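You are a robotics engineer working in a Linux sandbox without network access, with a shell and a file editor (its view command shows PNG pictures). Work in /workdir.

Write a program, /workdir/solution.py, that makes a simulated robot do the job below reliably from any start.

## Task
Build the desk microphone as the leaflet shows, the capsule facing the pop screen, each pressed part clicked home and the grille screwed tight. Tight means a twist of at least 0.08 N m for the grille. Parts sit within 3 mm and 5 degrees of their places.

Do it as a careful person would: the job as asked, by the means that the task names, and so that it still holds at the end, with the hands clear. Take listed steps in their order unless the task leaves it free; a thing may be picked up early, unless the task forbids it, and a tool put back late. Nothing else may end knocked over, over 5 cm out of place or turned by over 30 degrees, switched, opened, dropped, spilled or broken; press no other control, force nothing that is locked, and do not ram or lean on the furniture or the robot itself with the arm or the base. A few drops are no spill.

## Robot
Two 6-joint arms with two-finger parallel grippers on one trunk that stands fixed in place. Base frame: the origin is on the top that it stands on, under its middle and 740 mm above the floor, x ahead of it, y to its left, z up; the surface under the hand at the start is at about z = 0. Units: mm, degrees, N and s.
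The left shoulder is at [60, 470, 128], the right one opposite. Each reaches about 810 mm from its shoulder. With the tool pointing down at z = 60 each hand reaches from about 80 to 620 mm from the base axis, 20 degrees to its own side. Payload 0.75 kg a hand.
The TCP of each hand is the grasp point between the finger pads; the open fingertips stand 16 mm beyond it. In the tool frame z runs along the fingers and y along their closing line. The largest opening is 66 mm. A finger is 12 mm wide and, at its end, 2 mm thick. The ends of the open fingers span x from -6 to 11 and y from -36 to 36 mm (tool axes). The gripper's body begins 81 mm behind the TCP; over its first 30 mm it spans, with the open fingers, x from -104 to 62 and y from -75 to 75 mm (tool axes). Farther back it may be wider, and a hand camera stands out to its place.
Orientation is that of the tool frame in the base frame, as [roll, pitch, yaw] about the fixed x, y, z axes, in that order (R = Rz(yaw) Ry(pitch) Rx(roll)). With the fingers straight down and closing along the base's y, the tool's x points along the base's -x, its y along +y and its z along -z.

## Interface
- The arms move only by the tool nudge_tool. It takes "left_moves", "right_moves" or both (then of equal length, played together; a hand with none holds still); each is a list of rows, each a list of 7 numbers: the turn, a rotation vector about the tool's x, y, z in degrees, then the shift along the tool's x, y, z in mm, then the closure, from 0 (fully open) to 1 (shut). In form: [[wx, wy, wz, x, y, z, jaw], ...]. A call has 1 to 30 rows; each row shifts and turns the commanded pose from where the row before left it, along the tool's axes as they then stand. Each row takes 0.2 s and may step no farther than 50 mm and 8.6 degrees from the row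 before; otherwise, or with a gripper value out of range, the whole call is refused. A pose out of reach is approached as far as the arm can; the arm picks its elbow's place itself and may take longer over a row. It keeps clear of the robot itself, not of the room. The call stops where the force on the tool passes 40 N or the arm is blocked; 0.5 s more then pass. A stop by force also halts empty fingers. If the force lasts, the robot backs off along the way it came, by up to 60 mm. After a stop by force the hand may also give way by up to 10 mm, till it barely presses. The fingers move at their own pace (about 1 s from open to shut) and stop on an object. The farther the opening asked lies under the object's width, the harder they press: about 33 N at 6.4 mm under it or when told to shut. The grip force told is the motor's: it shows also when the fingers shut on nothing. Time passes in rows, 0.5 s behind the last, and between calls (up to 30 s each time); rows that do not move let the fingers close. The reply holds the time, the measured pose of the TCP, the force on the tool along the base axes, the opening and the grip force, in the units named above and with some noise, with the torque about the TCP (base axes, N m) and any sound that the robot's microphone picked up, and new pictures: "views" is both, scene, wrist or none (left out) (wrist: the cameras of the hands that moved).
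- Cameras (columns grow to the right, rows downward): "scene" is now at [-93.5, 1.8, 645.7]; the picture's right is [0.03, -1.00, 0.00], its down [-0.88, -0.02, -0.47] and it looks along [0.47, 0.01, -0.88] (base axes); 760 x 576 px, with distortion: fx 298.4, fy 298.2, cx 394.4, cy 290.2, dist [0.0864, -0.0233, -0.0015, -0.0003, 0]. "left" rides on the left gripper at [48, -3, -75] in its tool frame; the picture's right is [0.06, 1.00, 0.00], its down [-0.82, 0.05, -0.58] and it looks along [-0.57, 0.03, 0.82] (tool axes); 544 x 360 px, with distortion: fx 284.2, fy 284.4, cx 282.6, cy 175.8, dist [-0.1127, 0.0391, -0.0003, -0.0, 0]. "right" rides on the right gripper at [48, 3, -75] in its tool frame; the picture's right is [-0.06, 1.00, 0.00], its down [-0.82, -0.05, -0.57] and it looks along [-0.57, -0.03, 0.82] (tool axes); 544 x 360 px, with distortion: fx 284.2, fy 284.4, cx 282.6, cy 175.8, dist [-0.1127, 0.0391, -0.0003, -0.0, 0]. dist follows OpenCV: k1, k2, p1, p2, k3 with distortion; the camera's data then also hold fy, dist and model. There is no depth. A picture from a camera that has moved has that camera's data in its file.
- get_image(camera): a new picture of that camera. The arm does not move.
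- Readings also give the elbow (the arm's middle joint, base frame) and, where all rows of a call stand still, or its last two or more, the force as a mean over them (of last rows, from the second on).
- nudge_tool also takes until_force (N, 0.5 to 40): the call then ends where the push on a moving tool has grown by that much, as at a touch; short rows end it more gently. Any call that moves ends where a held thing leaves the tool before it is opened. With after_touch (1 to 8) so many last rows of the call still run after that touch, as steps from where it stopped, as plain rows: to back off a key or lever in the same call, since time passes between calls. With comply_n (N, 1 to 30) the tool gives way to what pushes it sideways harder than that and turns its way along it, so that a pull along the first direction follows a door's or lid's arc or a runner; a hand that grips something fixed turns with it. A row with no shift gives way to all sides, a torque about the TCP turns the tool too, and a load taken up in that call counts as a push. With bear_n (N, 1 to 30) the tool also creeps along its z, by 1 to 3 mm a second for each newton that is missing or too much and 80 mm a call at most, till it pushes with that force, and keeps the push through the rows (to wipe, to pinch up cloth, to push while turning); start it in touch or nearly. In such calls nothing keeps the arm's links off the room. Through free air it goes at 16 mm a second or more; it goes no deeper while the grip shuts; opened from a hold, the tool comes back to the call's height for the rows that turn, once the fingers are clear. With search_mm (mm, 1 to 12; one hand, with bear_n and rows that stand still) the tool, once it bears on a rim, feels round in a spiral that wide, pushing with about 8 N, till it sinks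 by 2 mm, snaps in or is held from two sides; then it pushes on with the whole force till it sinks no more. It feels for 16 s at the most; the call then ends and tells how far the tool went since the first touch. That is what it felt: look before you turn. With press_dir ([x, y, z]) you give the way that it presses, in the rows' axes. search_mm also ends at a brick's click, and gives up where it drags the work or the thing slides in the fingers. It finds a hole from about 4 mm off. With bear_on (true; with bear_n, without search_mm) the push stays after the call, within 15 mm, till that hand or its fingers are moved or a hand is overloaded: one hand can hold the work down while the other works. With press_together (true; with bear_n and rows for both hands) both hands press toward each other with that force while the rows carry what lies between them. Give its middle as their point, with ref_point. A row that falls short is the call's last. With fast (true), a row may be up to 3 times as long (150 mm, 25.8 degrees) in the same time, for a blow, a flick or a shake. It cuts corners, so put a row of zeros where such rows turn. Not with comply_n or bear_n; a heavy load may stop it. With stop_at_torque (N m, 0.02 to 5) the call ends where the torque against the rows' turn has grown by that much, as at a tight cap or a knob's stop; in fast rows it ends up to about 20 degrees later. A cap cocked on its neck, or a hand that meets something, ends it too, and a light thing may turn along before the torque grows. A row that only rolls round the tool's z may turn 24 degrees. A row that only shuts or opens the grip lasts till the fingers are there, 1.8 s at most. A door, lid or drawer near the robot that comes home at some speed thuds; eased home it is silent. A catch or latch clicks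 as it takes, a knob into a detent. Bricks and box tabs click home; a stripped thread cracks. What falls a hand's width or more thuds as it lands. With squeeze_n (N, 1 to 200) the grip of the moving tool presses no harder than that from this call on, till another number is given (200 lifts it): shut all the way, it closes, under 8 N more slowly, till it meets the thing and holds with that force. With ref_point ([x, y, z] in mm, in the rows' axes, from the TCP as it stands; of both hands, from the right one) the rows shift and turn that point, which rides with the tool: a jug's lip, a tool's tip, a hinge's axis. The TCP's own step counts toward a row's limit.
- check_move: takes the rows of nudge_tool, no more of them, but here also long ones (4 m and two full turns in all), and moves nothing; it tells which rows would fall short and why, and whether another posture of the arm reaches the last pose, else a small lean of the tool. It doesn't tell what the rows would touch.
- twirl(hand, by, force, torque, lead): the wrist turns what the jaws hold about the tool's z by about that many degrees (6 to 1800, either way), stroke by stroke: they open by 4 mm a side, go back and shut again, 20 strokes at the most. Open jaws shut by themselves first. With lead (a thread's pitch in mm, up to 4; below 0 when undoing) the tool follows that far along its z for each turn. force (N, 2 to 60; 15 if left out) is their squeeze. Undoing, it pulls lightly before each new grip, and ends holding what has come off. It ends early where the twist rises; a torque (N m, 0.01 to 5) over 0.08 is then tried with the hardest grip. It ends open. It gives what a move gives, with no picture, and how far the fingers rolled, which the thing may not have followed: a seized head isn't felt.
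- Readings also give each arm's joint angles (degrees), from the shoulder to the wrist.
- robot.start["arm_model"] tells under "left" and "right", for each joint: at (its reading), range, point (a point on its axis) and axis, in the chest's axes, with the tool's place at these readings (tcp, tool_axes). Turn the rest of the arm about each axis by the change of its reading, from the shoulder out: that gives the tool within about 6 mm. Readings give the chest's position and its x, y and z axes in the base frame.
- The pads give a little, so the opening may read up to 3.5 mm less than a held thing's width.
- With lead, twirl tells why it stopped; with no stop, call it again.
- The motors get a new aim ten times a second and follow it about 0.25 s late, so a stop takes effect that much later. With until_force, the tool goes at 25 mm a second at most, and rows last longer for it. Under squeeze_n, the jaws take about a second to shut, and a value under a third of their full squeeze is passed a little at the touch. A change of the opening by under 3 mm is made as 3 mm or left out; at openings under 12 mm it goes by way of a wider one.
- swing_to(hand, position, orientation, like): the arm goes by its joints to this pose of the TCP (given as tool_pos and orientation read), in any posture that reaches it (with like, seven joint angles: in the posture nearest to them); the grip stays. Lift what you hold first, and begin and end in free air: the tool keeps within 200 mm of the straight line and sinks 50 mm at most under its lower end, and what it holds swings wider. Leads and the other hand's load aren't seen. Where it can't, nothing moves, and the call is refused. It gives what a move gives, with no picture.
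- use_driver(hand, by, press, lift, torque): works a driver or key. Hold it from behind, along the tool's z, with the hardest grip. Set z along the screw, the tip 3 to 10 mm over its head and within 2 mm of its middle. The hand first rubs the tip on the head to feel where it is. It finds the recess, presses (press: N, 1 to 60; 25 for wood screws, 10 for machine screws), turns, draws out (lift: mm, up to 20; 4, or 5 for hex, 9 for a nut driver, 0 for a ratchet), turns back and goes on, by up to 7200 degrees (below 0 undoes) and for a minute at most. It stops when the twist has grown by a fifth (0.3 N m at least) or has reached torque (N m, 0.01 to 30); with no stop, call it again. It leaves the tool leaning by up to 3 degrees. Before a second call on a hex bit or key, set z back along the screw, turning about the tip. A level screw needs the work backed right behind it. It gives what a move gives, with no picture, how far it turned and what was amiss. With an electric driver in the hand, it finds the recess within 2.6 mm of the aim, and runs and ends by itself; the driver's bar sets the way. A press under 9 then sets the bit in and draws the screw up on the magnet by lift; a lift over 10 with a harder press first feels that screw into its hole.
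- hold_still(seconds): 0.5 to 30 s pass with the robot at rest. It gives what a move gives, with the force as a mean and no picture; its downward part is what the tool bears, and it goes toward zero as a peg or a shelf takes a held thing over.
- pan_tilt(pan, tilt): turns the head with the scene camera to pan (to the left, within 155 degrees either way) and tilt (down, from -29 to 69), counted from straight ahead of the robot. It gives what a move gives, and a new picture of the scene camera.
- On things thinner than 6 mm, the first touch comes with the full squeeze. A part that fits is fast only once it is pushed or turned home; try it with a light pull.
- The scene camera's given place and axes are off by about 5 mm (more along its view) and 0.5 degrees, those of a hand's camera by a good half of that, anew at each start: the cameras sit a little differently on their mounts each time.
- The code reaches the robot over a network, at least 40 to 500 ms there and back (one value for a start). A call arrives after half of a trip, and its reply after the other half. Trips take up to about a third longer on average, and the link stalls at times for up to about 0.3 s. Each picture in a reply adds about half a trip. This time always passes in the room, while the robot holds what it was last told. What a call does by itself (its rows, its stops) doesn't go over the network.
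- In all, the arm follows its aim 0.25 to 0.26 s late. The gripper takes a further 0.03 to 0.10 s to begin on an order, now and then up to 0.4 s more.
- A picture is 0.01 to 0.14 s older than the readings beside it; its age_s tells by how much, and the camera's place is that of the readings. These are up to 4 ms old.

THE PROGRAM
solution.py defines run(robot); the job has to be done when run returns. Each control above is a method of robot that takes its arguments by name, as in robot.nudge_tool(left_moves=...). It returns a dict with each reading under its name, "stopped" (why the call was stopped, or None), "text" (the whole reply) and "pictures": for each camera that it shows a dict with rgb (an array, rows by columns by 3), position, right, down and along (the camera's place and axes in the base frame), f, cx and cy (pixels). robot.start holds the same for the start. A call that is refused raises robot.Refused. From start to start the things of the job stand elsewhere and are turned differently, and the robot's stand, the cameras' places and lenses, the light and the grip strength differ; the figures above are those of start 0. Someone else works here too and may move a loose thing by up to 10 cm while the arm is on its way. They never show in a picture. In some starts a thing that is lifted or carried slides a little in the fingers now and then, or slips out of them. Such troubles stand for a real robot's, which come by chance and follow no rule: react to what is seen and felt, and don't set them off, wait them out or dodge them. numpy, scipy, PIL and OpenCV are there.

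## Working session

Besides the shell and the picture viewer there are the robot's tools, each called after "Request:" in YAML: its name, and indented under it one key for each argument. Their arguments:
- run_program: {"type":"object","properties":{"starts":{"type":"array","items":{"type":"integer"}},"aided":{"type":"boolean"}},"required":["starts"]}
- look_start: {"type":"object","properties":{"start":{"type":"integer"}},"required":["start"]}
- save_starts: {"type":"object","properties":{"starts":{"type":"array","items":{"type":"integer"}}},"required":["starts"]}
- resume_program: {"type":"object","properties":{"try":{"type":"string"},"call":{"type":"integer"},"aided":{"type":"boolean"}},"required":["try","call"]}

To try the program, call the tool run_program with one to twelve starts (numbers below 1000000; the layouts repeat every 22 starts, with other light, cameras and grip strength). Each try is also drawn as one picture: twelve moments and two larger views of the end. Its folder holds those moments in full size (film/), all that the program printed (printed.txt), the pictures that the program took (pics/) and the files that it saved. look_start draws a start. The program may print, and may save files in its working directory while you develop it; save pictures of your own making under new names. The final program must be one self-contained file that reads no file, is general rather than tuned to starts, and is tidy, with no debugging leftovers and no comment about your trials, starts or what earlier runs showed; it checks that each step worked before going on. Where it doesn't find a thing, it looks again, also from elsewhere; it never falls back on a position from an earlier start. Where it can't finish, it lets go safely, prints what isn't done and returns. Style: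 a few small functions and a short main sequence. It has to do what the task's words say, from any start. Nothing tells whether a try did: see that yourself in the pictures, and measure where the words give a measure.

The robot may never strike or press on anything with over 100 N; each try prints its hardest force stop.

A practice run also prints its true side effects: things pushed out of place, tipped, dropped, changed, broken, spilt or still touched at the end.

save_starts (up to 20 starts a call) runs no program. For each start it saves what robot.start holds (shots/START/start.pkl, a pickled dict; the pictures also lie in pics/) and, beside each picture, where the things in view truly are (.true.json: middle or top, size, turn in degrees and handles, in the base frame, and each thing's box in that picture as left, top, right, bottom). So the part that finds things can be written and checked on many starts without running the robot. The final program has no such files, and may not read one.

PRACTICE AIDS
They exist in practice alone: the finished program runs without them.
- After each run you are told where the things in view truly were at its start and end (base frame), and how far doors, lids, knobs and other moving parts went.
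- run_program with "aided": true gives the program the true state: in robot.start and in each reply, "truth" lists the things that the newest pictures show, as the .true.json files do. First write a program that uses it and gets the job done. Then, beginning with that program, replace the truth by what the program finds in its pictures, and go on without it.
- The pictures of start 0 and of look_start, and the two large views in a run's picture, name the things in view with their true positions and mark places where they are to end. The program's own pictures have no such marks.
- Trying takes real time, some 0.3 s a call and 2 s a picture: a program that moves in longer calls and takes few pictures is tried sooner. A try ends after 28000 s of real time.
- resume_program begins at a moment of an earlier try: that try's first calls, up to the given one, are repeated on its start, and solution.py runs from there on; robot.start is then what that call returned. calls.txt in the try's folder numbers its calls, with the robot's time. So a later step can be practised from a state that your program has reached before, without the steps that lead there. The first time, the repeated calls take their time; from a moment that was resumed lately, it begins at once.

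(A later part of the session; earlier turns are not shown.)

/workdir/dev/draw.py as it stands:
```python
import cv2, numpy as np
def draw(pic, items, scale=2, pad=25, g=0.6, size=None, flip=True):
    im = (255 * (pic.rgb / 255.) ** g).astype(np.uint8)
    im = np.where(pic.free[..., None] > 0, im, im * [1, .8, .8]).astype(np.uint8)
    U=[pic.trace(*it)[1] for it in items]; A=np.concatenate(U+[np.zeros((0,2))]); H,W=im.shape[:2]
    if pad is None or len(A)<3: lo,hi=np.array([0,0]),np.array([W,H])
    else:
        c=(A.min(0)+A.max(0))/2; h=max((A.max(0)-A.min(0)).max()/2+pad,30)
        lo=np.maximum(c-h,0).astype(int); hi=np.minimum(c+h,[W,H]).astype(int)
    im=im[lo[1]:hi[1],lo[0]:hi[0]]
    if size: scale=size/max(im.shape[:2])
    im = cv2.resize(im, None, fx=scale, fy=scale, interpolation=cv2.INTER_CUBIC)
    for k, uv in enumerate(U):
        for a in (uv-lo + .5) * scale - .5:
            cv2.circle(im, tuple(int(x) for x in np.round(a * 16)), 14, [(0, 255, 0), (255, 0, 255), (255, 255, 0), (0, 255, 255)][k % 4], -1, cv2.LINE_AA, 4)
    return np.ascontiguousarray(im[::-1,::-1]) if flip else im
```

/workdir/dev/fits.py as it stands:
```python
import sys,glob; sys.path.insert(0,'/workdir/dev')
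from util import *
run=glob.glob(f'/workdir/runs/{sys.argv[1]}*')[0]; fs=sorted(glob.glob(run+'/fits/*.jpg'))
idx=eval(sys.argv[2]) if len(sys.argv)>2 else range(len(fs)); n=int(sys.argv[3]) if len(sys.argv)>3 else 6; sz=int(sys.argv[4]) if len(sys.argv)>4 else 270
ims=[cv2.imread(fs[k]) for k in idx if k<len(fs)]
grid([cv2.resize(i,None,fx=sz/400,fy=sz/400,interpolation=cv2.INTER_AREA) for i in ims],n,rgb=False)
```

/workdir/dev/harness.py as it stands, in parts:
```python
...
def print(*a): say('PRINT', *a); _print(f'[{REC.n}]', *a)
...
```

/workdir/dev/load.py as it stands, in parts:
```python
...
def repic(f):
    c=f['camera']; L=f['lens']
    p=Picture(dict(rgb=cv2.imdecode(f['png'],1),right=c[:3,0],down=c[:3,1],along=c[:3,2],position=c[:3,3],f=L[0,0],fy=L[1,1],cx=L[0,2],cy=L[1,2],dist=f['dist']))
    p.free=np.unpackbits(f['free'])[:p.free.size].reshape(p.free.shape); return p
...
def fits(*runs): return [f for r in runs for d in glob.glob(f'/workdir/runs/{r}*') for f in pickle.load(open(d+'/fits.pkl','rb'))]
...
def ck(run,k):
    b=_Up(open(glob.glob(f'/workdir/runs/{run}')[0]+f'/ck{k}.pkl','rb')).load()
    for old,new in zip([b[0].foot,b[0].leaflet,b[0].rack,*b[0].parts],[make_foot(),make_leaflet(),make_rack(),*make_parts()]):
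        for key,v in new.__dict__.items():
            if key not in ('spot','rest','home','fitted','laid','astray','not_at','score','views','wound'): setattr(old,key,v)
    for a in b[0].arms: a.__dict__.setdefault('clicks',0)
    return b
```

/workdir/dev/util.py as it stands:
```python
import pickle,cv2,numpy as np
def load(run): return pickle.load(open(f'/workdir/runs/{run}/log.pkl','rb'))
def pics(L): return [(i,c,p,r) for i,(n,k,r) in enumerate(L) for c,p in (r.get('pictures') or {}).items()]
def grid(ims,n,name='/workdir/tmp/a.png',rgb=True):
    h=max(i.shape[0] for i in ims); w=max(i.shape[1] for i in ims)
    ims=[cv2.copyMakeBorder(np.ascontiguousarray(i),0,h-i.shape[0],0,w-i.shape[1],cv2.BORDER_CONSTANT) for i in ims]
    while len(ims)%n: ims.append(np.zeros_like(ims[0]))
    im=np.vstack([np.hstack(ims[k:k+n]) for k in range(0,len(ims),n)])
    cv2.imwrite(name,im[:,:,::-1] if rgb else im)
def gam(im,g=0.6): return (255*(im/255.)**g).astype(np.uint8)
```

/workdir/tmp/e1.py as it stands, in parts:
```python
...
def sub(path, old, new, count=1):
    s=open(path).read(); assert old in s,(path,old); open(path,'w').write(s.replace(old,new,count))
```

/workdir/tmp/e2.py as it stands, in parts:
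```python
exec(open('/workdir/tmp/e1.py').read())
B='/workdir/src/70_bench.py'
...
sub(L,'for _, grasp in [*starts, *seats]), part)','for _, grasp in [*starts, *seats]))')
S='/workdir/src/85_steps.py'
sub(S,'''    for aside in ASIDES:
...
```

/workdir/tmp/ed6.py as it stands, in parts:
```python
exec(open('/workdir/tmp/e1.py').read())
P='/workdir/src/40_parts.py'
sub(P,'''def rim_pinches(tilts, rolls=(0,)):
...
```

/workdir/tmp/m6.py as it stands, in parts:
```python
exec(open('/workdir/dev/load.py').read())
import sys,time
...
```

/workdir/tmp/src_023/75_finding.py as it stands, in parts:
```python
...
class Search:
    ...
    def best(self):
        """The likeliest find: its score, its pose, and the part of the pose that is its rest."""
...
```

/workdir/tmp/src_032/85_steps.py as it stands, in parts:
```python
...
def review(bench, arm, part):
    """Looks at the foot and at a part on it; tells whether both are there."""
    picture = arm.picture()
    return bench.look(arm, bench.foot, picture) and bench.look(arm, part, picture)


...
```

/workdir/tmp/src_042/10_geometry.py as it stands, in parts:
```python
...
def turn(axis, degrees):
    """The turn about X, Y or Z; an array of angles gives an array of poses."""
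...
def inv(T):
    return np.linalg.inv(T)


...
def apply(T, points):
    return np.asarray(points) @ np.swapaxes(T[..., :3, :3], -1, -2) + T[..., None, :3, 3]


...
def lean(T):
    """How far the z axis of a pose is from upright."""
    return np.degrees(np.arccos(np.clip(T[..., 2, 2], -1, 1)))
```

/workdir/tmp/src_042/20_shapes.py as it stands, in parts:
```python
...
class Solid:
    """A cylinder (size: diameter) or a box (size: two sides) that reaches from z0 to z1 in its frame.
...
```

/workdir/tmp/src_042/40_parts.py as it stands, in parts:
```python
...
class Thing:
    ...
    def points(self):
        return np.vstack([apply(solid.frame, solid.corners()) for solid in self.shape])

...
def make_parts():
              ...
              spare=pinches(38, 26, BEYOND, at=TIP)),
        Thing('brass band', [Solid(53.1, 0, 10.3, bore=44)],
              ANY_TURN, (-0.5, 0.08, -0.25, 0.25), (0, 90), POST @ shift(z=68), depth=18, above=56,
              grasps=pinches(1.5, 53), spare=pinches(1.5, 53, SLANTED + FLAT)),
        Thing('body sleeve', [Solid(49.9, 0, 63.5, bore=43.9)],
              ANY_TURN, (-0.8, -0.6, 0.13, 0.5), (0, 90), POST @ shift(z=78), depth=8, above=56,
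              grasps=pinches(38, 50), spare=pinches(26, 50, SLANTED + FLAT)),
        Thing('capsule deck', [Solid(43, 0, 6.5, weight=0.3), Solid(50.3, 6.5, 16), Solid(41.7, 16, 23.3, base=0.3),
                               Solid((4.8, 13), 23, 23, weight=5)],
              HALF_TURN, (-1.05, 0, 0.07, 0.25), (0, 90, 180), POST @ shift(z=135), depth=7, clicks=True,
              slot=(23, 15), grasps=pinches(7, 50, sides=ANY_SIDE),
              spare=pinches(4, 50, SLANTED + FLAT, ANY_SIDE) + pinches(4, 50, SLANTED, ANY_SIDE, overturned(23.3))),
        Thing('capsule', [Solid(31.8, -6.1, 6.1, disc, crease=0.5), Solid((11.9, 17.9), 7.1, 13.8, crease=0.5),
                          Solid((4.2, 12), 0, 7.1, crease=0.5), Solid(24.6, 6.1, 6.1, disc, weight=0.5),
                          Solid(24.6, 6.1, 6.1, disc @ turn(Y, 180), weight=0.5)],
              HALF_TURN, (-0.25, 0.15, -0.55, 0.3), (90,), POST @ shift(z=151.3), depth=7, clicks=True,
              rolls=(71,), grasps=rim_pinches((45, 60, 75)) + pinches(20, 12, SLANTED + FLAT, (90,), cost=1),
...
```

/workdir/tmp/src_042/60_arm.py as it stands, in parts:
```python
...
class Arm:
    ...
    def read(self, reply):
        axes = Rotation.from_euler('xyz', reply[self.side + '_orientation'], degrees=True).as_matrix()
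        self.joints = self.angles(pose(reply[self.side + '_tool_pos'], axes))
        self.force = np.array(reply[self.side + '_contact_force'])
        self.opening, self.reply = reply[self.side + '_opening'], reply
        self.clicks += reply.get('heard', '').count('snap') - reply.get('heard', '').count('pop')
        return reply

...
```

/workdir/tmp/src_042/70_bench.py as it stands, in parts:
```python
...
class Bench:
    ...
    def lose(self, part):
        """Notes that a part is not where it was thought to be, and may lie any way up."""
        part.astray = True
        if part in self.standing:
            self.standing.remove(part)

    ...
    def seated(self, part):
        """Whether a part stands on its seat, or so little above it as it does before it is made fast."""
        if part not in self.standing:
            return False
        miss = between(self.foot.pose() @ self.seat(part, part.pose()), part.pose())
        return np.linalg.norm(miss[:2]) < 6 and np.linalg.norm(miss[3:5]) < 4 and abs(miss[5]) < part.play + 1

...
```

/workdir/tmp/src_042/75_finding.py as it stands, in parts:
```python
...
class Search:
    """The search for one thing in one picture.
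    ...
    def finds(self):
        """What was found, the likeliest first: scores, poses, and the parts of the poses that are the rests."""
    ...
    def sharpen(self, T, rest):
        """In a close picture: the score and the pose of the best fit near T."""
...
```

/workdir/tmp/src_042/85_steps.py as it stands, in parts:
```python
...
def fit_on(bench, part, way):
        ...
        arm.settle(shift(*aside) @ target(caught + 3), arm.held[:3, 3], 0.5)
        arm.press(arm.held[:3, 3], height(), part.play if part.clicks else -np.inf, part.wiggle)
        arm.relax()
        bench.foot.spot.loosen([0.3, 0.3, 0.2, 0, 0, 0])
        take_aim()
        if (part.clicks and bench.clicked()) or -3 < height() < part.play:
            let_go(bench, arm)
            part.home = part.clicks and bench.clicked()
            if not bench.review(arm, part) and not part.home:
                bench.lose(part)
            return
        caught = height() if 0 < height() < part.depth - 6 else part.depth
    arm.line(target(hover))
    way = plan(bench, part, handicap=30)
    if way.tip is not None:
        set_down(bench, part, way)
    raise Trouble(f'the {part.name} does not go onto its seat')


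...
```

```bash
cd /workdir; awk '/==== 9/,0' runs/042_start137/dev.txt | grep -v -E "settle" | cut -c1-220 | head -60
```

```text
[482 770] ==== 9 grille
[482 770]  LOCATE grille
[485 777]    head 0 69
[485 777]   survey foot:0.71/4 leaflet:0.52/16 rack:0.55/4 screen:0.73/6 grille:0.50/3
[485 777]  INSPECT grille
[489 783]     search grille 0.40 at [ 175. -235.   25.] lean 90 miss 4
[493 796]     search grille 0.43 at [ 172. -235.   25.] lean 90 miss 3
[493 796]     placed grille [ 174. -235.   25.] lean 90 miss 5
[493 796]   fit178 look grille q=0.39 d [ 1.06 -0.   -0.01  0.01 -0.09  1.12] prior [4.  0.2 0.2 0.6 3.9 3.1] 0.4s
[493 796]   fit179 look grille q=0.39 d [ 1.06 -0.05 -0.05  0.02 -0.09  1.15] prior [4.2 0.9 0.5 3.5 5.6 5.8] 0.4s
[495 796]   plan 4.9 right w49 tip None tilt 21 75 [ 80. -16. 152. -30.  39.  37.] [ 51.  19. 103.  73.  91.  57.] to [148. -57. 183.]
[495 796]  PICK grille
[498 817]   fit180 look grille q=0.33 d [-0.   -0.    0.   -0.03  0.76 -0.88] prior [1.  0.2 0.2 0.6 3.1 3.1] 0.5s
[498 817]   fit181 look grille q=0.32 d [-0.09  0.02  0.04 -0.25  0.7  -0.67] prior [1.6 0.8 0.6 3.7 4.8 5.2] 0.6s
[502 824]     grip 0 -> 48.4 33.2
[503 825]   fit182 check_hold grille q=0.27 d [ 0.52  0.12 -0.11  0.01  0.18 -0.15] prior [2.4 0.9 1.2 0.9 1.4 1. ] 0.4s
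[503 825]   fit183 check_hold grille q=0.36 d [ 1.15 -1.67 -0.16 -0.5   0.36  1.27] prior [2.3 4.9 1.1 3.9 1.5 3. ] 0.5s
[503 825]   fit184 check_hold grille q=0.32 d [ 0.83 -2.11  0.06  0.35  0.22 -0.09] prior [ 7.1 19.4  5.9 12.6  4.3  7. ] 0.6s
[503 825]   fit185 check_hold grille q=0.27 d [ 1.35 -1.44  0.62  1.25  0.69 -0.78] prior [ 7.1 19.4  5.9 12.6  4.3  7. ] 0.5s
[503 825]   fit186 check_hold grille q=0.37 d [  0.7   -2.27  -0.56  -0.1    0.27 -13.28] prior [ 7.1 19.4  5.9 12.6  4.3  7. ] 0.5s
[504 829]  FIT_ON grille
[506 832]    STOPPED stopped in row 6 (right hand): the held thing left the tool; the commanded pose is now the measured one
[506 832] PRINT Trying again: the grille slipped out of the fingers.
[508 834]     grip 66 -> 65.9 0.0
[508 834]  LOCATE grille
[511 840]    head 0 69
[511 840]     search grille 0.45 at [ 173. -201.   25.] lean 90 miss 7
[511 840]     search grille 0.45 at [ 173. -201.   25.] lean 90 miss 7
[511 840]   survey foot:0.71/4 leaflet:0.52/16 rack:0.54/4 screen:0.73/6 grille:0.45/7
[511 840]  INSPECT grille
[515 854]     search grille 0.51 at [ 174. -207.   25.] lean 90 miss 5
[515 854]     placed grille [ 174. -208.   25.] lean 90 miss 4
[515 854]   fit187 look grille q=0.40 d [ 0.06 -0.    0.    0.04  0.03 -0.  ] prior [4.  0.2 0.2 0.7 3.8 3.1] 0.4s
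[515 854]   fit188 look grille q=0.40 d [ 0.06 -0.03  0.01  0.16 -0.03 -0.05] prior [4.2 0.8 0.7 4.8 5.5 5.4] 0.5s
[517 854]   plan 4.6 right w49 tip None tilt 25 65 [ 87. -12. 148. -37.  36.  86.] [ 53.  15. 101.  65.  87.  63.] to [148. -57. 185.]
[517 854]  PICK grille
[520 871]   fit189 look grille q=0.40 d [-0.53  0.01 -0.01 -0.17  0.08 -0.51] prior [1.3 0.2 0.2 0.6 3.2 3.1] 0.5s
[520 871]   fit190 look grille q=0.41 d [-0.63  0.06  0.01 -0.36  0.02 -0.39] prior [1.8 0.5 0.9 3.7 5.7 4.4] 0.5s
[524 878]     grip 0 -> 48.4 32.9
[525 879]   fit191 check_hold grille q=0.32 d [ 0.12 -0.03 -0.05 -0.24 -0.26 -0.58] prior [2.3 0.7 1.4 0.9 1.3 1. ] 0.3s
[525 879]   fit192 check_hold grille q=0.30 d [-0.18  0.83  0.05 -0.33 -0.27  0.42] prior [1.9 5.  1.2 4.  1.1 3. ] 0.4s
[525 879]   fit193 check_hold grille q=0.31 d [ 0.2   0.17 -0.25 -0.31 -0.22  0.68] prior [ 5.2 20.   5.8 12.9  2.9  7. ] 0.5s
[525 879]   fit194 check_hold grille q=0.32 d [ -0.55 -19.01  -0.15  12.56  -0.23  -8.41] prior [ 5.2 20.   5.8 12.9  2.9  7. ] 0.4s
[525 879]   fit195 check_hold grille q=0.30 d [-1.2   0.86 -0.27  0.35 -0.74 -3.6 ] prior [ 5.2 20.   5.8 12.9  2.9  7. ] 0.4s
[526 882]  FIT_ON grille
[528 885]    STOPPED stopped in row 9 (right hand): the held thing left the tool; the commanded pose is now the measured one
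[528 885] PRINT Trying again: the grille slipped out of the fingers.
[530 888]    SOUND thud, thud
[530 888]     grip 66 -> 65.9 0.1
[530 888]  LOCATE grille
[533 893]    head 0 69
[533 893]     search grille 0.29 at [134. -50. 152.] lean 0 miss 600!!
[533 893]     search grille 0.29 at [134. -50. 152.] lean 0 miss 600!!
[533 893]     search grille 0.29 at [134. -50. 152.] lean 0 miss 600!!
[533 893]     search grille 0.29 at [134. -50. 152.] lean 0 miss 600!!
[533 893]   survey foot:0.71/4 leaflet:0.53/16 rack:0.54/4 screen:0.73/6 grille:0.29/600!!
[533 893]  INSPECT grille
[537 910]     search grille 0.18 at [218.   2.   0.] lean 0 miss 674!!
[541 922]     search grille 0.24 at [ 95. -74.  43.] lean 90 miss 600!!
[545 940]     search grille 0.27 at [136. -52. 152.] lean 0 miss 602!!
```

```bash
cd /workdir; python3 dev/fits.py 042_start136 "[141,143,148,150,152,163]" 3 400; ls runs/042_start136/pics | wc -l; python3 - <<'E'
import pickle
C=pickle.load(open('/workdir/runs/042_start136/calls.pkl','rb'))
for k,c in enumerate(C):
    if 360<k<420:
        for t in c[2].get('truth') or []:
            if t['name']=='capsule deck': print(k,c[0],{a:b for a,b in t.items() if a not in('box','name')})
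E
```

```text
432
361 check_move {'centre': [63.0, -89.0, 12.0], 'size': [50.0, 50.0, 24.0], 'yaw': 71.0, 'tilt': 0, 'foot_top_z': [0.0, 24.0]}
362 nudge_tool {'centre': [63.0, -89.0, 12.0], 'size': [50.0, 50.0, 24.0], 'yaw': 71.0, 'tilt': 0, 'foot_top_z': [0.0, 24.0]}
363 pan_tilt {'centre': [63.0, -89.0, 12.0], 'size': [50.0, 50.0, 24.0], 'yaw': 71.0, 'tilt': 0, 'foot_top_z': [0.0, 24.0]}
364 check_move {'centre': [63.0, -89.0, 12.0], 'size': [50.0, 50.0, 24.0], 'yaw': 71.0, 'tilt': 0, 'foot_top_z': [0.0, 24.0]}
365 check_move {'centre': [63.0, -89.0, 12.0], 'size': [50.0, 50.0, 24.0], 'yaw': 71.0, 'tilt': 0, 'foot_top_z': [0.0, 24.0]}
366 nudge_tool {'centre': [63.0, -89.0, 12.0], 'size': [50.0, 50.0, 24.0], 'yaw': 71.0, 'tilt': 0, 'foot_top_z': [0.0, 24.0]}
367 nudge_tool {'centre': [63.0, -89.0, 12.0], 'size': [50.0, 50.0, 24.0], 'yaw': 71.0, 'tilt': 0, 'foot_top_z': [0.0, 24.0]}
368 check_move {'centre': [63.0, -89.0, 12.0], 'size': [50.0, 50.0, 24.0], 'yaw': 71.0, 'tilt': 0, 'foot_top_z': [0.0, 24.0]}
369 check_move {'centre': [63.0, -89.0, 12.0], 'size': [50.0, 50.0, 24.0], 'yaw': 71.0, 'tilt': 0, 'foot_top_z': [0.0, 24.0]}
370 nudge_tool {'centre': [63.0, -89.0, 12.0], 'size': [50.0, 50.0, 24.0], 'yaw': 71.0, 'tilt': 0, 'foot_top_z': [0.0, 24.0]}
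371 nudge_tool {'centre': [63.0, -89.0, 12.0], 'size': [50.0, 50.0, 24.0], 'yaw': 71.0, 'tilt': 0, 'foot_top_z': [0.0, 24.0]}
372 check_move {'centre': [63.0, -89.0, 12.0], 'size': [50.0, 50.0, 24.0], 'yaw': 71.0, 'tilt': 0, 'foot_top_z': [0.0, 24.0]}
373 nudge_tool {'centre': [63.0, -89.0, 12.0], 'size': [50.0, 50.0, 24.0], 'yaw': 71.0, 'tilt': 0, 'foot_top_z': [0.0, 24.0]}
374 nudge_tool {'centre': [63.0, -89.0, 12.0], 'size': [50.0, 50.0, 24.0], 'yaw': 71.0, 'tilt': 0, 'foot_top_z': [0.0, 24.0]}
375 check_move {'centre': [63.0, -89.0, 12.0], 'size': [50.0, 50.0, 24.0], 'yaw': 71.0, 'tilt': 0, 'foot_top_z': [0.0, 24.0]}
376 check_move {'centre': [63.0, -89.0, 12.0], 'size': [50.0, 50.0, 24.0], 'yaw': 71.0, 'tilt': 0, 'foot_top_z': [0.0, 24.0]}
377 check_move {'centre': [63.0, -89.0, 12.0], 'size': [50.0, 50.0, 24.0], 'yaw': 71.0, 'tilt': 0, 'foot_top_z': [0.0, 24.0]}
378 nudge_tool {'centre': [63.0, -89.0, 12.0], 'size': [50.0, 50.0, 24.0], 'yaw': 71.0, 'tilt': 0, 'foot_top_z': [0.0, 24.0]}
379 nudge_tool {'centre': [63.0, -89.0, 12.0], 'size': [50.0, 50.0, 24.0], 'yaw': 71.0, 'tilt': 0, 'foot_top_z': [0.0, 24.0]}
380 nudge_tool {'centre': [63.0, -89.0, 12.0], 'size': [50.0, 50.0, 24.0], 'yaw': 71.0, 'tilt': 0, 'foot_top_z': [0.0, 24.0]}
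381 nudge_tool {'centre': [63.0, -89.0, 12.0], 'size': [50.0, 50.0, 24.0], 'yaw': 71.0, 'tilt': 0, 'foot_top_z': [0.0, 24.0]}
382 nudge_tool {'centre': [63.0, -89.0, 12.0], 'size': [50.0, 50.0, 24.0], 'yaw': 71.0, 'tilt': 0, 'foot_top_z': [0.0, 24.0]}
383 nudge_tool {'centre': [64.0, -89.0, 12.0], 'size': [50.0, 50.0, 24.0], 'yaw': 71.0, 'tilt': 0, 'foot_top_z': [0.0, 24.0]}
384 nudge_tool {'centre': [64.0, -89.0, 12.0], 'size': [50.0, 50.0, 24.0], 'yaw': 71.0, 'tilt': 0, 'foot_top_z': [0.0, 24.0]}
385 nudge_tool {'centre': [64.0, -86.0, 24.0], 'size': [50.0, 50.0, 24.0], 'yaw': 71.0, 'tilt': 1, 'foot_top_z': [11.0, 37.0]}
386 check_move {'centre': [64.0, -86.0, 24.0], 'size': [50.0, 50.0, 24.0], 'yaw': 71.0, 'tilt': 1, 'foot_top_z': [12.0, 37.0]}
387 nudge_tool {'centre': [25.0, -89.0, 12.0], 'size': [50.0, 50.0, 24.0], 'yaw': -164.0, 'tilt': 180, 'foot_top_z': [0.0, 24.0]}
388 nudge_tool {'centre': [25.0, -89.0, 12.0], 'size': [50.0, 50.0, 24.0], 'yaw': -164.0, 'tilt': 180, 'foot_top_z': [0.0, 24.0]}
389 nudge_tool {'centre': [25.0, -89.0, 12.0], 'size': [50.0, 50.0, 24.0], 'yaw': -164.0, 'tilt': 180, 'foot_top_z': [0.0, 24.0]}
390 check_move {'centre': [25.0, -89.0, 12.0], 'size': [50.0, 50.0, 24.0], 'yaw': -164.0, 'tilt': 180, 'foot_top_z': [0.0, 24.0]}
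391 nudge_tool {'centre': [25.0, -89.0, 12.0], 'size': [50.0, 50.0, 24.0], 'yaw': -164.0, 'tilt': 180, 'foot_top_z': [0.0, 24.0]}
392 pan_tilt {'centre': [25.0, -89.0, 12.0], 'size': [50.0, 50.0, 24.0], 'yaw': -164.0, 'tilt': 180, 'foot_top_z': [0.0, 24.0]}
393 check_move {'centre': [25.0, -89.0, 12.0], 'size': [50.0, 50.0, 24.0], 'yaw': -164.0, 'tilt': 180, 'foot_top_z': [0.0, 24.0]}
394 check_move {'centre': [25.0, -89.0, 12.0], 'size': [50.0, 50.0, 24.0], 'yaw': -164.0, 'tilt': 180, 'foot_top_z': [0.0, 24.0]}
395 nudge_tool {'centre': [25.0, -89.0, 12.0], 'size': [50.0, 50.0, 24.0], 'yaw': -164.0, 'tilt': 180, 'foot_top_z': [0.0, 24.0]}
396 nudge_tool {'centre': [25.0, -89.0, 12.0], 'size': [50.0, 50.0, 24.0], 'yaw': -164.0, 'tilt': 180, 'foot_top_z': [0.0, 24.0]}
397 check_move {'centre': [25.0, -89.0, 12.0], 'size': [50.0, 50.0, 24.0], 'yaw': -164.0, 'tilt': 180, 'foot_top_z': [0.0, 24.0]}
398 check_move {'centre': [25.0, -89.0, 12.0], 'size': [50.0, 50.0, 24.0], 'yaw': -164.0, 'tilt': 180, 'foot_top_z': [0.0, 24.0]}
399 nudge_tool {'centre': [25.0, -89.0, 12.0], 'size': [50.0, 50.0, 24.0], 'yaw': -164.0, 'tilt': 180, 'foot_top_z': [0.0, 24.0]}
400 nudge_tool {'centre': [25.0, -89.0, 12.0], 'size': [50.0, 50.0, 24.0], 'yaw': -164.0, 'tilt': 180, 'foot_top_z': [0.0, 24.0]}
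401 check_move {'centre': [25.0, -89.0, 12.0], 'size': [50.0, 50.0, 24.0], 'yaw': -164.0, 'tilt': 180, 'foot_top_z': [0.0, 24.0]}
402 nudge_tool {'centre': [25.0, -89.0, 12.0], 'size': [50.0, 50.0, 24.0], 'yaw': -164.0, 'tilt': 180, 'foot_top_z': [0.0, 24.0]}
403 nudge_tool {'centre': [25.0, -89.0, 12.0], 'size': [50.0, 50.0, 24.0], 'yaw': -164.0, 'tilt': 180, 'foot_top_z': [0.0, 24.0]}
404 check_move {'centre': [25.0, -89.0, 12.0], 'size': [50.0, 50.0, 24.0], 'yaw': -164.0, 'tilt': 180, 'foot_top_z': [0.0, 24.0]}
405 check_move {'centre': [25.0, -89.0, 12.0], 'size': [50.0, 50.0, 24.0], 'yaw': -164.0, 'tilt': 180, 'foot_top_z': [0.0, 24.0]}
406 check_move {'centre': [25.0, -89.0, 12.0], 'size': [50.0, 50.0, 24.0], 'yaw': -164.0, 'tilt': 180, 'foot_top_z': [0.0, 24.0]}
407 check_move {'centre': [25.0, -89.0, 12.0], 'size': [50.0, 50.0, 24.0], 'yaw': -164.0, 'tilt': 180, 'foot_top_z': [0.0, 24.0]}
408 check_move {'centre': [25.0, -89.0, 12.0], 'size': [50.0, 50.0, 24.0], 'yaw': -164.0, 'tilt': 180, 'foot_top_z': [0.0, 24.0]}
409 nudge_tool {'centre': [25.0, -89.0, 12.0], 'size': [50.0, 50.0, 24.0], 'yaw': -164.0, 'tilt': 180, 'foot_top_z': [0.0, 24.0]}
410 nudge_tool {'centre': [25.0, -89.0, 12.0], 'size': [50.0, 50.0, 24.0], 'yaw': -164.0, 'tilt': 180, 'foot_top_z': [0.0, 24.0]}
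411 nudge_tool {'centre': [25.0, -89.0, 12.0], 'size': [50.0, 50.0, 24.0], 'yaw': -164.0, 'tilt': 180, 'foot_top_z': [0.0, 24.0]}
412 nudge_tool {'centre': [25.0, -89.0, 12.0], 'size': [50.0, 50.0, 24.0], 'yaw': -164.0, 'tilt': 180, 'foot_top_z': [0.0, 24.0]}
413 nudge_tool {'centre': [25.0, -89.0, 12.0], 'size': [50.0, 50.0, 24.0], 'yaw': -164.0, 'tilt': 180, 'foot_top_z': [0.0, 24.0]}
414 nudge_tool {'centre': [25.0, -89.0, 12.0], 'size': [50.0, 50.0, 24.0], 'yaw': -164.0, 'tilt': 180, 'foot_top_z': [0.0, 24.0]}
415 nudge_tool {'centre': [25.0, -88.0, 12.0], 'size': [50.0, 50.0, 24.0], 'yaw': -164.0, 'tilt': 180, 'foot_top_z': [0.0, 24.0]}
416 nudge_tool {'centre': [25.0, -88.0, 12.0], 'size': [50.0, 50.0, 24.0], 'yaw': -164.0, 'tilt': 180, 'foot_top_z': [0.0, 24.0]}
417 nudge_tool {'centre': [26.0, -86.0, 28.0], 'size': [50.0, 50.0, 24.0], 'yaw': -164.0, 'tilt': 179, 'foot_top_z': [15.0, 41.0]}
418 check_move {'centre': [26.0, -86.0, 29.0], 'size': [50.0, 50.0, 24.0], 'yaw': -164.0, 'tilt': 179, 'foot_top_z': [16.0, 41.0]}
419 nudge_tool {'centre': [142.0, 124.0, 173.0], 'size': [50.0, 50.0, 24.0], 'yaw': -179.0, 'tilt': 178, 'foot_top_z': [161.0, 186.0]}
```

View /workdir/tmp/a.png

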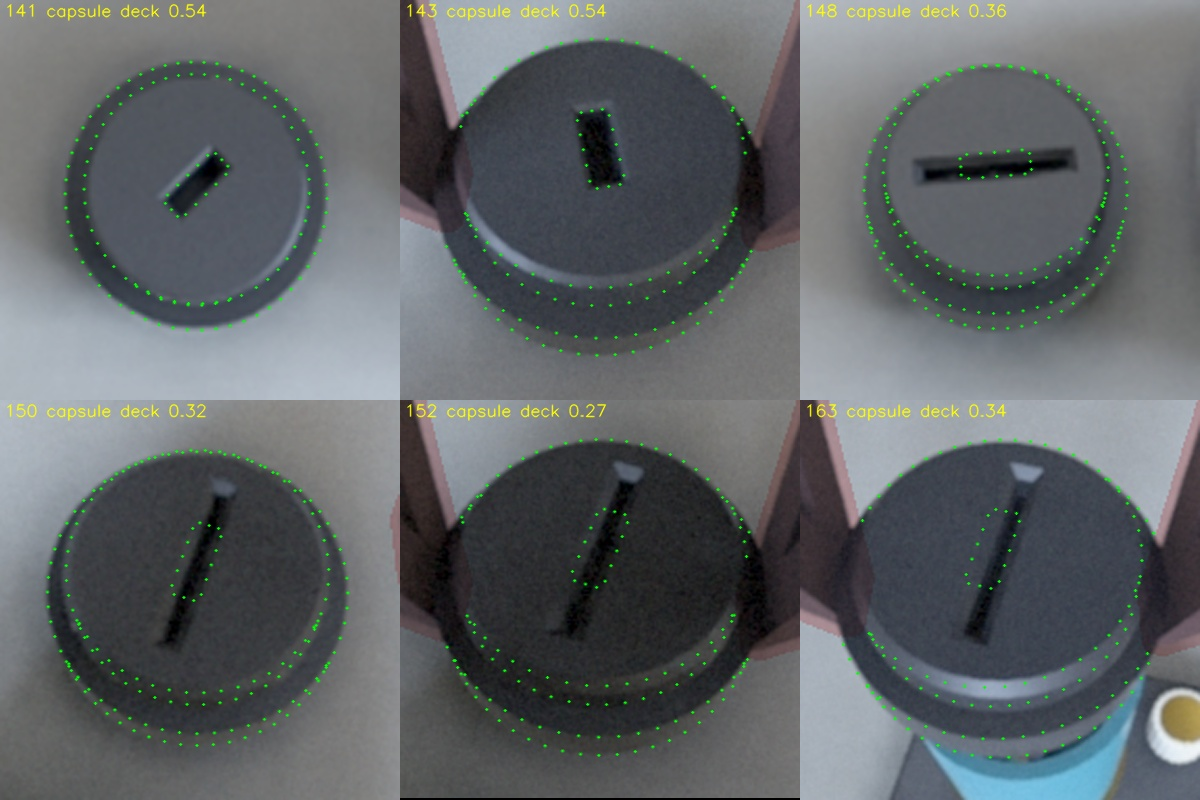

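```bash
cd /workdir; python3 - <<'E'
import pickle,glob,re,numpy as np
for r in sorted(glob.glob('runs/03[0-9]_start*')+glob.glob('runs/042_start*')):
    try: C=pickle.load(open(r+'/calls.pkl','rb'))
    except Exception: continue
    names=[l.split('the ')[1].split(' slipped')[0] for l in open(r+'/dev.txt') if 'slipped out' in l]
    j=0
    for k,c in enumerate(C):
        if 'left the tool' in str(c[2].get('stopped')):
            side='left' if 'left_moves' in c[1] else 'right'; nm=names[j] if j<len(names) else '?'; j+=1
            tr=[t for cc in C[k:k+8] for t in cc[2].get('truth') or [] if t['name']==nm]
            p0=C[k-1][2].get(side+'_tool_pos') or C[k-2][2].get(side+'_tool_pos')
            print(r[5:].ljust(13),nm.ljust(14),re.search(r'row \d+',c[2]['stopped'])[0],'of',len(c[1][side+'_moves']),np.round(p0),np.round(c[2][side+'_tool_pos']),'->',tr and (tr[-1]['centre'],tr[-1]['tilt']))
E
```

```text
030_start18   capsule deck   row 6 of 19 [  98. -268.   47.] [ 109. -222.  132.] -> ([85.0, -286.0, 12.0], 180)
032_start47   brass band     row 5 of 15 [138. 252.  45.] [155. 152.  99.] -> ([141.0, 212.0, 5.0], 0)
032_start47   grille         row 13 of 23 [  71. -250.   58.] [ 160. -194.  186.] -> ([177.0, -252.0, 32.0], 180)
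032_start48   brass band     row 1 of 10 [ 35. 254.  40.] [ 34. 254.  41.] -> ([26.0, 250.0, 5.0], 0)
032_start57   bottom cup     row 8 of 12 [141. 191.  50.] [178.  80. 111.] -> ([161.0, 120.0, 13.0], 0)
035_start47   grille         row 13 of 23 [  70. -248.   58.] [ 162. -230.  184.] -> ([360.0, -219.0, 25.0], 90)
039_start109  grille         row 4 of 4 [  32. -264.   37.] [  33. -265.   61.] -> ([74.0, -282.0, 25.0], 90)
042_start136  capsule deck   row 6 of 15 [ 74. -81.  33.] [110. -26. 123.] -> ([25.0, -89.0, 12.0], 180)
042_start137  grille         row 6 of 28 [ 159. -269.   56.] [ 145. -269.   79.] -> ([142.0, -224.0, 25.0], 90)
042_start137  grille         row 9 of 25 [ 148. -230.   58.] [ 126. -208.  101.] -> ([-450.0, 88.0, -715.0], 90)
042_start139  capsule        row 4 of 4 [295. -40.  16.] [297. -40.  36.] -> ([298.0, -41.0, 6.0], 90)
042_start142  body sleeve    row 9 of 11 [314. 205.  76.] [216. 105. 232.] -> ([301.0, 44.0, 25.0], 90)
```

```bash
cd /workdir; awk '/==== 7/,/==== 8/' runs/042_start133/dev.txt | grep -v -E "settle|slot| off " | cut -c1-170 | awk '!s[substr($0,index($0,"]"))]++' | head -60; awk '/==== 10/,0' runs/042_start138/dev.txt | grep -E "plan|press [0-9]|PRINT|SOUND|seated|FIT_ON|PICK|SET_DOWN" | cut -c1-170
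```

```text
[409 693] ==== 7 capsule deck
[409 693]  LOCATE capsule deck
[412 700]    head 0 69
[412 700]   survey foot:0.62/5 leaflet:0.38/18 rack:0.57/4 screen:0.74/6 deck:0.53/5 capsule:0.52/6 grille:0.50/6
[412 700]  INSPECT capsule deck
[416 706]     search capsule deck 0.74 at [ 341. -137.   -0.] lean 0 miss 6
[416 706]     placed capsule deck [ 341. -137.   -0.] lean 0 miss 6
[416 706]   fit128 look capsule deck q=0.48 d [ 0.01  0.01 -0.05  0.11 -0.09 -0.3 ] prior [0.2 0.2 4.  3.1 3.1 0.6] 0.4s
[418 706]   plan 1.0 right w50 tip None tilt 15 15 [ 53.  17. 109.  -8.  39.  35.] [ 70.  35.  52.   8.  77. -19.] to [240.  75. 160.]
[418 706]  PICK capsule deck
[421 716]   fit129 look capsule deck q=0.68 d [ 0.04 -0.02 -0.34  0.28 -0.68 -0.26] prior [0.2 0.2 2.6 3.1 3.1 0.6] 0.6s
[429 733]     grip 0 -> 48.2 32.6
[430 734]   fit130 check_hold capsule deck q=0.68 d [ 0.09  0.01  0.53 -0.    0.14  0.11] prior [1.  1.  2.4 0.8 0.8 0.7] 0.4s
[430 734]   fit131 check_hold capsule deck q=0.69 d [ 0.13 -0.04  0.43  0.04  0.18  0.14] prior [3.6 3.6 1.9 2.4 2.4 3. ] 0.6s
[431 736]  FIT_ON capsule deck
[434 742]   fit132 check_hold capsule deck q=0.64 d [ 0.02 -0.04 -0.02  0.03  0.03 -0.02] prior [0.5 0.5 0.3 0.4 0.4 0.5] 0.4s
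[434 742]   fit133 check_hold capsule deck q=0.65 d [-0.02 -0.13 -0.43  0.06  0.03 -0.02] prior [3.5 3.7 1.9 2.4 2.3 3. ] 0.6s
[434 742]   fit134 look foot q=0.58 d [ 0.06 -0.08 -0.05  0.02 -0.81  0.13] prior [0.2 0.2 0.2 0.9 1.  0.7] 0.9s
[437 747]   fit135 check_hold capsule deck q=0.66 d [ 0.03 -0.02 -0.    0.03  0.01  0.03] prior [0.5 0.5 0.3 0.4 0.4 0.5] 0.4s
[437 747]   fit136 check_hold capsule deck q=0.65 d [ 0.09 -0.   -0.05  0.03  0.04  0.05] prior [3.6 3.7 1.9 2.4 2.3 3. ] 0.6s
[437 747]   fit137 look foot q=0.60 d [ 0.04 -0.06 -0.02  0.26 -0.22  0.26] prior [0.2 0.2 0.2 0.5 0.6 0.7] 0.8s
[438 751]     press 10.2
[464 774]   fit138 check_hold capsule deck q=0.27 d [-0.17  0.18 -0.01 -0.07 -0.   -0.09] prior [0.5 0.5 0.3 0.4 0.4 0.5] 0.4s
[464 774]   fit139 check_hold capsule deck q=0.67 d [-4.76  4.89 -0.3  -1.26 -1.34  1.01] prior [3.6 3.7 1.9 2.4 2.3 3. ] 0.5s
[464 774]   fit140 check_hold capsule deck q=0.68 d [-4.76  5.02 -0.48 -1.31 -1.35  1.01] prior [14.6 14.9  5.1  6.5  6.3  7. ] 0.7s
[464 774]   fit141 check_hold capsule deck q=0.67 d [-4.79  5.05 -0.44 -1.36 -1.38 14.97] prior [14.6 14.9  5.1  6.5  6.3  7. ] 0.6s
[464 774]   fit142 check_hold capsule deck q=0.68 d [ -4.77   5.01  -0.5   -1.29  -1.34 -12.95] prior [14.6 14.9  5.1  6.5  6.3  7. ] 0.6s
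[464 774]   fit143 look foot q=0.67 d [ 0.01 -0.04 -0.01 -0.03  0.01  0.11] prior [0.2 0.2 0.3 0.6 0.6 0.6] 0.7s
[466 780]     grip 64.2 -> 64.1 0.0
[468 783]     grip 66 -> 64.1 0.1
[469 784]   fit144 look foot q=0.58 d [-0.03  0.04  0.01 -0.06  0.03 -0.17] prior [0.2 0.2 0.3 0.6 0.6 0.7] 0.1s
[469 784]   fit145 look capsule deck q=0.33 d [ 0.93 -0.74  0.13 -0.42 -1.01  0.94] prior [2.  2.  1.5 1.7 1.7 1.7] 0.4s
[469 784]   fit146 look capsule deck q=0.41 d [ 1.4  -0.66  0.75 -2.29 -1.86 -3.07] prior [2.1 2.2 2.  4.6 5.6 6. ] 0.6s
[469 784]    seated False home False [-4.25  5.55  2.51 -0.39 -0.53  4.81]
[472 792]   survey foot:0.53/5 leaflet:0.38/18 rack:0.58/4 screen:0.75/6 deck:0.48/6 capsule:0.53/6 grille:0.49/6
[476 798]     search capsule deck 0.20 at [229. -40.   0.] lean 0 miss 119!!
[480 808]     search capsule deck 0.00
[484 820]     search capsule deck 0.07
[484 820] PRINT Trying again: the capsule deck is not where it seemed to be.
[487 836]     search capsule deck 0.34 at [351.  96.  -0.] lean 0 miss 115!!
[487 836]   survey foot:0.51/5 leaflet:0.38/18 rack:0.58/4 screen:0.74/6 deck:0.34/115!! capsule:0.52/6 grille:0.51/6
[502 891]     search capsule deck 0.16 at [348.  93.  -0.] lean 0 miss 112!!
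[503 900]    head 0 45
[503 900]     search capsule deck 0.17 at [333.  92.  -0.] lean 0 miss 97!!
[504 908]    head 50 65
[504 908]     search capsule deck 0.15 at [346.  76.  -0.] lean 0 miss 109!!
[505 917]    head -50 65
[505 917]     search capsule deck 0.14 at [352. 117.  -0.] lean 0 miss 122!!
[506 928]    head 150 65
[506 928]     search capsule deck 0.13 at [-55. 399.  -0.] lean 0 miss 433!!
[506 928]   survey foot:0.51/5 leaflet:0.38/18 rack:0.59/4 screen:0.74/6 deck:NONE capsule:0.52/6 grille:0.51/6
[506 928]  SWEEP ['capsule deck']
[530 967]     search capsule deck 0.04
[534 972]     search capsule deck 0.03
[540 983]     search capsule deck 0.02
[544 989]     search capsule deck 0.01
[544 989] PRINT Trying again: the capsule deck is nowhere to be seen.
[547 999]     search capsule deck 0.54 at [240.  76. 136.] lean 0 miss 4
[547 999]   survey foot:0.51/5 leaflet:0.39/18 rack:0.58/4 screen:0.74/6 deck:0.54/4 capsule:0.53/6 grille:0.49/6
[551 1011]     search capsule deck 0.63 at [239.  72. 136.] lean 0 miss 7
[664 1369]   plan 0.6 left w14 tip None tilt 45 45 [ 97.  12. 125.  12.  90.   8.] [45. 27. 96. 39. 88. 43.] to [228. 117.  59.]
[664 1369]  PICK pop screen
[675 1389]  FIT_ON pop screen
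[682 1410]     press 26.1
[700 1435]     press 17.0
[725 1470]     press 16.7
[740 1497]     press 17.6
[752 1517]     press 16.7
[764 1538]     press 16.7
[774 1554]     press 16.7
[793 1585]     press 16.9
[807 1607]     press 17.7
[820 1626]     press 16.7
[832 1646]     press 17.1
[847 1674]     press 16.5
[862 1701]     press 16.7
[871 1717]     press 16.7
[885 1728]   plan 15.7 left w13.0 tip 91 tilt 39 52 [47. 22. 94. 34. 90. 48.] [ 58.  49.  68.  61.  29. -81.] to [ 340. -145.   18.]
[885 1728]  SET_DOWN pop screen
[890 1756]     press 4
[900 1765] PRINT Trying again: the pop screen does not go onto its seat.
[913 1802]   plan 6.5 left w14 tip None tilt 36 55 [ 60.  59.  41.  23.  53. -41.] [42. 32. 93. 44. 95. 40.] to [232. 118.  58.]
[913 1802]  PICK pop screen
[924 1822]  FIT_ON pop screen
[934 1846]     press 17.0
[944 1853]    SOUND snap
[953 1864]    seated True home True [ 0.27  0.42 -0.17 -0.59 -0.06 -0.3 ]
```

```bash
cd /workdir; cat > tmp/ed.py <<'E'
exec(open('/workdir/tmp/e1.py').read())
sub('src/40_parts.py',"Solid((4.8, 13), 23, 23, weight=5)],","Solid((4.8, 13), 23, 23, weight=5), Solid((2.4, 27), 0, 0, turn(X, 180), weight=2.5)],")
sub('src/85_steps.py','''            if not bench.review(arm, part) and not part.home:
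                bench.lose(part)
''','''            if not (bench.review(arm, part) and bench.seated(part) or part.home):
                bench.lose(part)
''')
E
python3 tmp/ed.py; awk 'length>120{print FILENAME": "FNR}' src/*.py
cat > tmp/m7.py <<'E'
exec(open('/workdir/dev/load.py').read())
import sys
def test(name,k,ids):
    F=fits(name); b,_,n,t=ck(name,k); part=b.parts[k]; part.astray=True; b.standing.remove(part)
    for i in ids:
        f=F[i] if i>=0 else next(f for f in F if f['n']>n and f['name']==part.name and f['fn']=='look')
        p=repic(f); aim=apply(f['camera']@f['out'][1],part.points()).mean(0); s=Search(b,p,part,aim)
        print(name,i,[(int(lean(T)),round(sc,2),round(s.sharpen(s.sharpen(T,rest)[1],rest)[0],2)) for sc,T,rest in s.finds()[:6]],flush=True)
if sys.argv[1]=='0': test('042_start136',7,[141,142,148,150]); test('042_start131',7,[-1])
else:
    for s in (132,133,134,135,139): test(f'042_start{s}',7,[-1])
E
python3 tmp/m7.py 0 | sed 's/np.float64//g' & python3 tmp/m7.py 1 | sed 's/np.float64//g'; wait
python3 - <<'E'
import pickle,glob
for r in sorted(glob.glob('/workdir/runs/0[0-3][0-9]_start*')):
    try: C=pickle.load(open(r+'/calls.pkl','rb'))
    except Exception: continue
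    seen={}
    for k,c in enumerate(C):
        for t in c[2].get('truth') or []:
            if t.get('tilt',0)>150 and t['centre'][2]<40: seen.setdefault(t['name'],k)
    if seen: print(r[14:],seen)
E
```

```text
042_start132 -1 [(0, (0.61), (0.57)), (0, (0.61), (0.57)), (0, (0.6), (0.57)), (0, (0.6), (0.57)), (0, (0.6), (0.56)), (0, (0.59), (0.57))]
042_start133 -1 [(0, (0.74), (0.57)), (0, (0.74), (0.61)), (0, (0.74), (0.57)), (0, (0.74), (0.61)), (0, (0.73), (0.59)), (0, (0.73), (0.59))]
042_start134 -1 [(0, (0.59), (0.64)), (0, (0.59), (0.63)), (0, (0.58), (0.64)), (0, (0.58), (0.64)), (0, (0.57), (0.64)), (0, (0.57), (0.64))]
042_start135 -1 [(0, (0.56), (0.54)), (0, (0.56), (0.54)), (0, (0.54), (0.55)), (0, (0.54), (0.55)), (0, (0.51), (0.55)), (0, (0.5), (0.54))]
042_start139 -1 [(0, (0.57), (0.6)), (0, (0.57), (0.6)), (0, (0.57), (0.61)), (0, (0.57), (0.6)), (0, (0.55), (0.6)), (0, (0.54), (0.6))]
042_start136 141 [(0, (0.56), (0.54)), (0, (0.55), (0.54)), (0, (0.55), (0.55)), (0, (0.55), (0.54)), (0, (0.54), (0.54)), (0, (0.54), (0.55))]
042_start136 142 [(0, (0.57), (0.56)), (0, (0.57), (0.55)), (0, (0.57), (0.55)), (0, (0.56), (0.56)), (0, (0.56), (0.55)), (0, (0.55), (0.56))]
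042_start136 148 [(0, (0.35), (0.36)), (0, (0.35), (0.36)), (0, (0.35), (0.36)), (0, (0.35), (0.35)), (0, (0.35), (0.36)), (0, (0.35), (0.35))]
042_start136 150 [(180, (0.52), (0.53)), (180, (0.51), (0.53)), (180, (0.5), (0.53)), (0, (0.39), (0.34)), (0, (0.37), (0.33)), (0, (0.37), (0.34))]
042_start131 -1 [(0, (0.39), (0.43)), (0, (0.39), (0.42)), (0, (0.38), (0.42)), (0, (0.38), (0.44)), (0, (0.37), (0.42)), (0, (0.36), (0.42))]
023_start27 {'body sleeve': 393}
028_start18 {'capsule deck': 426}
030_start18 {'capsule deck': 19}
032_start47 {'grille': 575}
```

```bash
cd /workdir; cat > tmp/m8.py <<'E'
exec(open('/workdir/dev/load.py').read())
import sys
name='042_start136'; F=fits(name); b,_,n,t=ck(name,7); part=b.parts[7]; part.astray=True; b.standing.remove(part)
ids=[i for i,f in enumerate(F) if f['name']==part.name and f['fn']=='look']; print(ids)
ims=[]
for i in ids[:14]:
    f=F[i]
    if i-1 in ids and F[i-1]['n']==f['n']: continue
    p=repic(f); aim=apply(f['camera']@f['out'][1],part.points()).mean(0); s=Search(b,p,part,aim); best={}
    for sc,T,rest in s.finds(): best.setdefault(int(lean(T)),(sc,T,rest))
    out={k:(round(float(v[0]),2),round(float(s.sharpen(*v[1:])[0]),2)) for k,v in best.items()}
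    print(i,out,flush=True)
    if 180 in best: ims.append(draw(p,[(part.shape,inv(p.camera)@s.sharpen(*best[180][1:])[1],[])],size=400,pad=20))
cv2.imwrite('tmp/a.png',np.hstack(ims[2:6])[...,::-1])
E
python3 tmp/m8.py
```

```text
[141, 142, 148, 149, 150, 151, 342, 343, 344, 345, 530, 531, 532, 533, 718, 719, 720, 721, 906, 907, 908]
141 {0: (0.56, 0.55), 180: (0.36, 0.37), 90: (0.11, 0.15)}
142 {0: (0.57, 0.55), 180: (0.33, 0.31), 90: (0.16, 0.17)}
148 {0: (0.35, 0.34), 180: (0.42, 0.44), 90: (0.17, 0.2)}
150 {180: (0.52, 0.52), 0: (0.39, 0.33), 90: (0.28, 0.24)}
342 {180: (0.67, 0.62), 0: (0.51, 0.4), 90: (0.15, 0.18)}
344 {180: (0.65, 0.57), 0: (0.45, 0.36), 90: (0.16, 0.15)}
530 {180: (0.66, 0.63), 0: (0.51, 0.45), 90: (0.15, 0.17)}
532 {180: (0.67, 0.57), 0: (0.47, 0.39), 90: (0.16, 0.16)}
```

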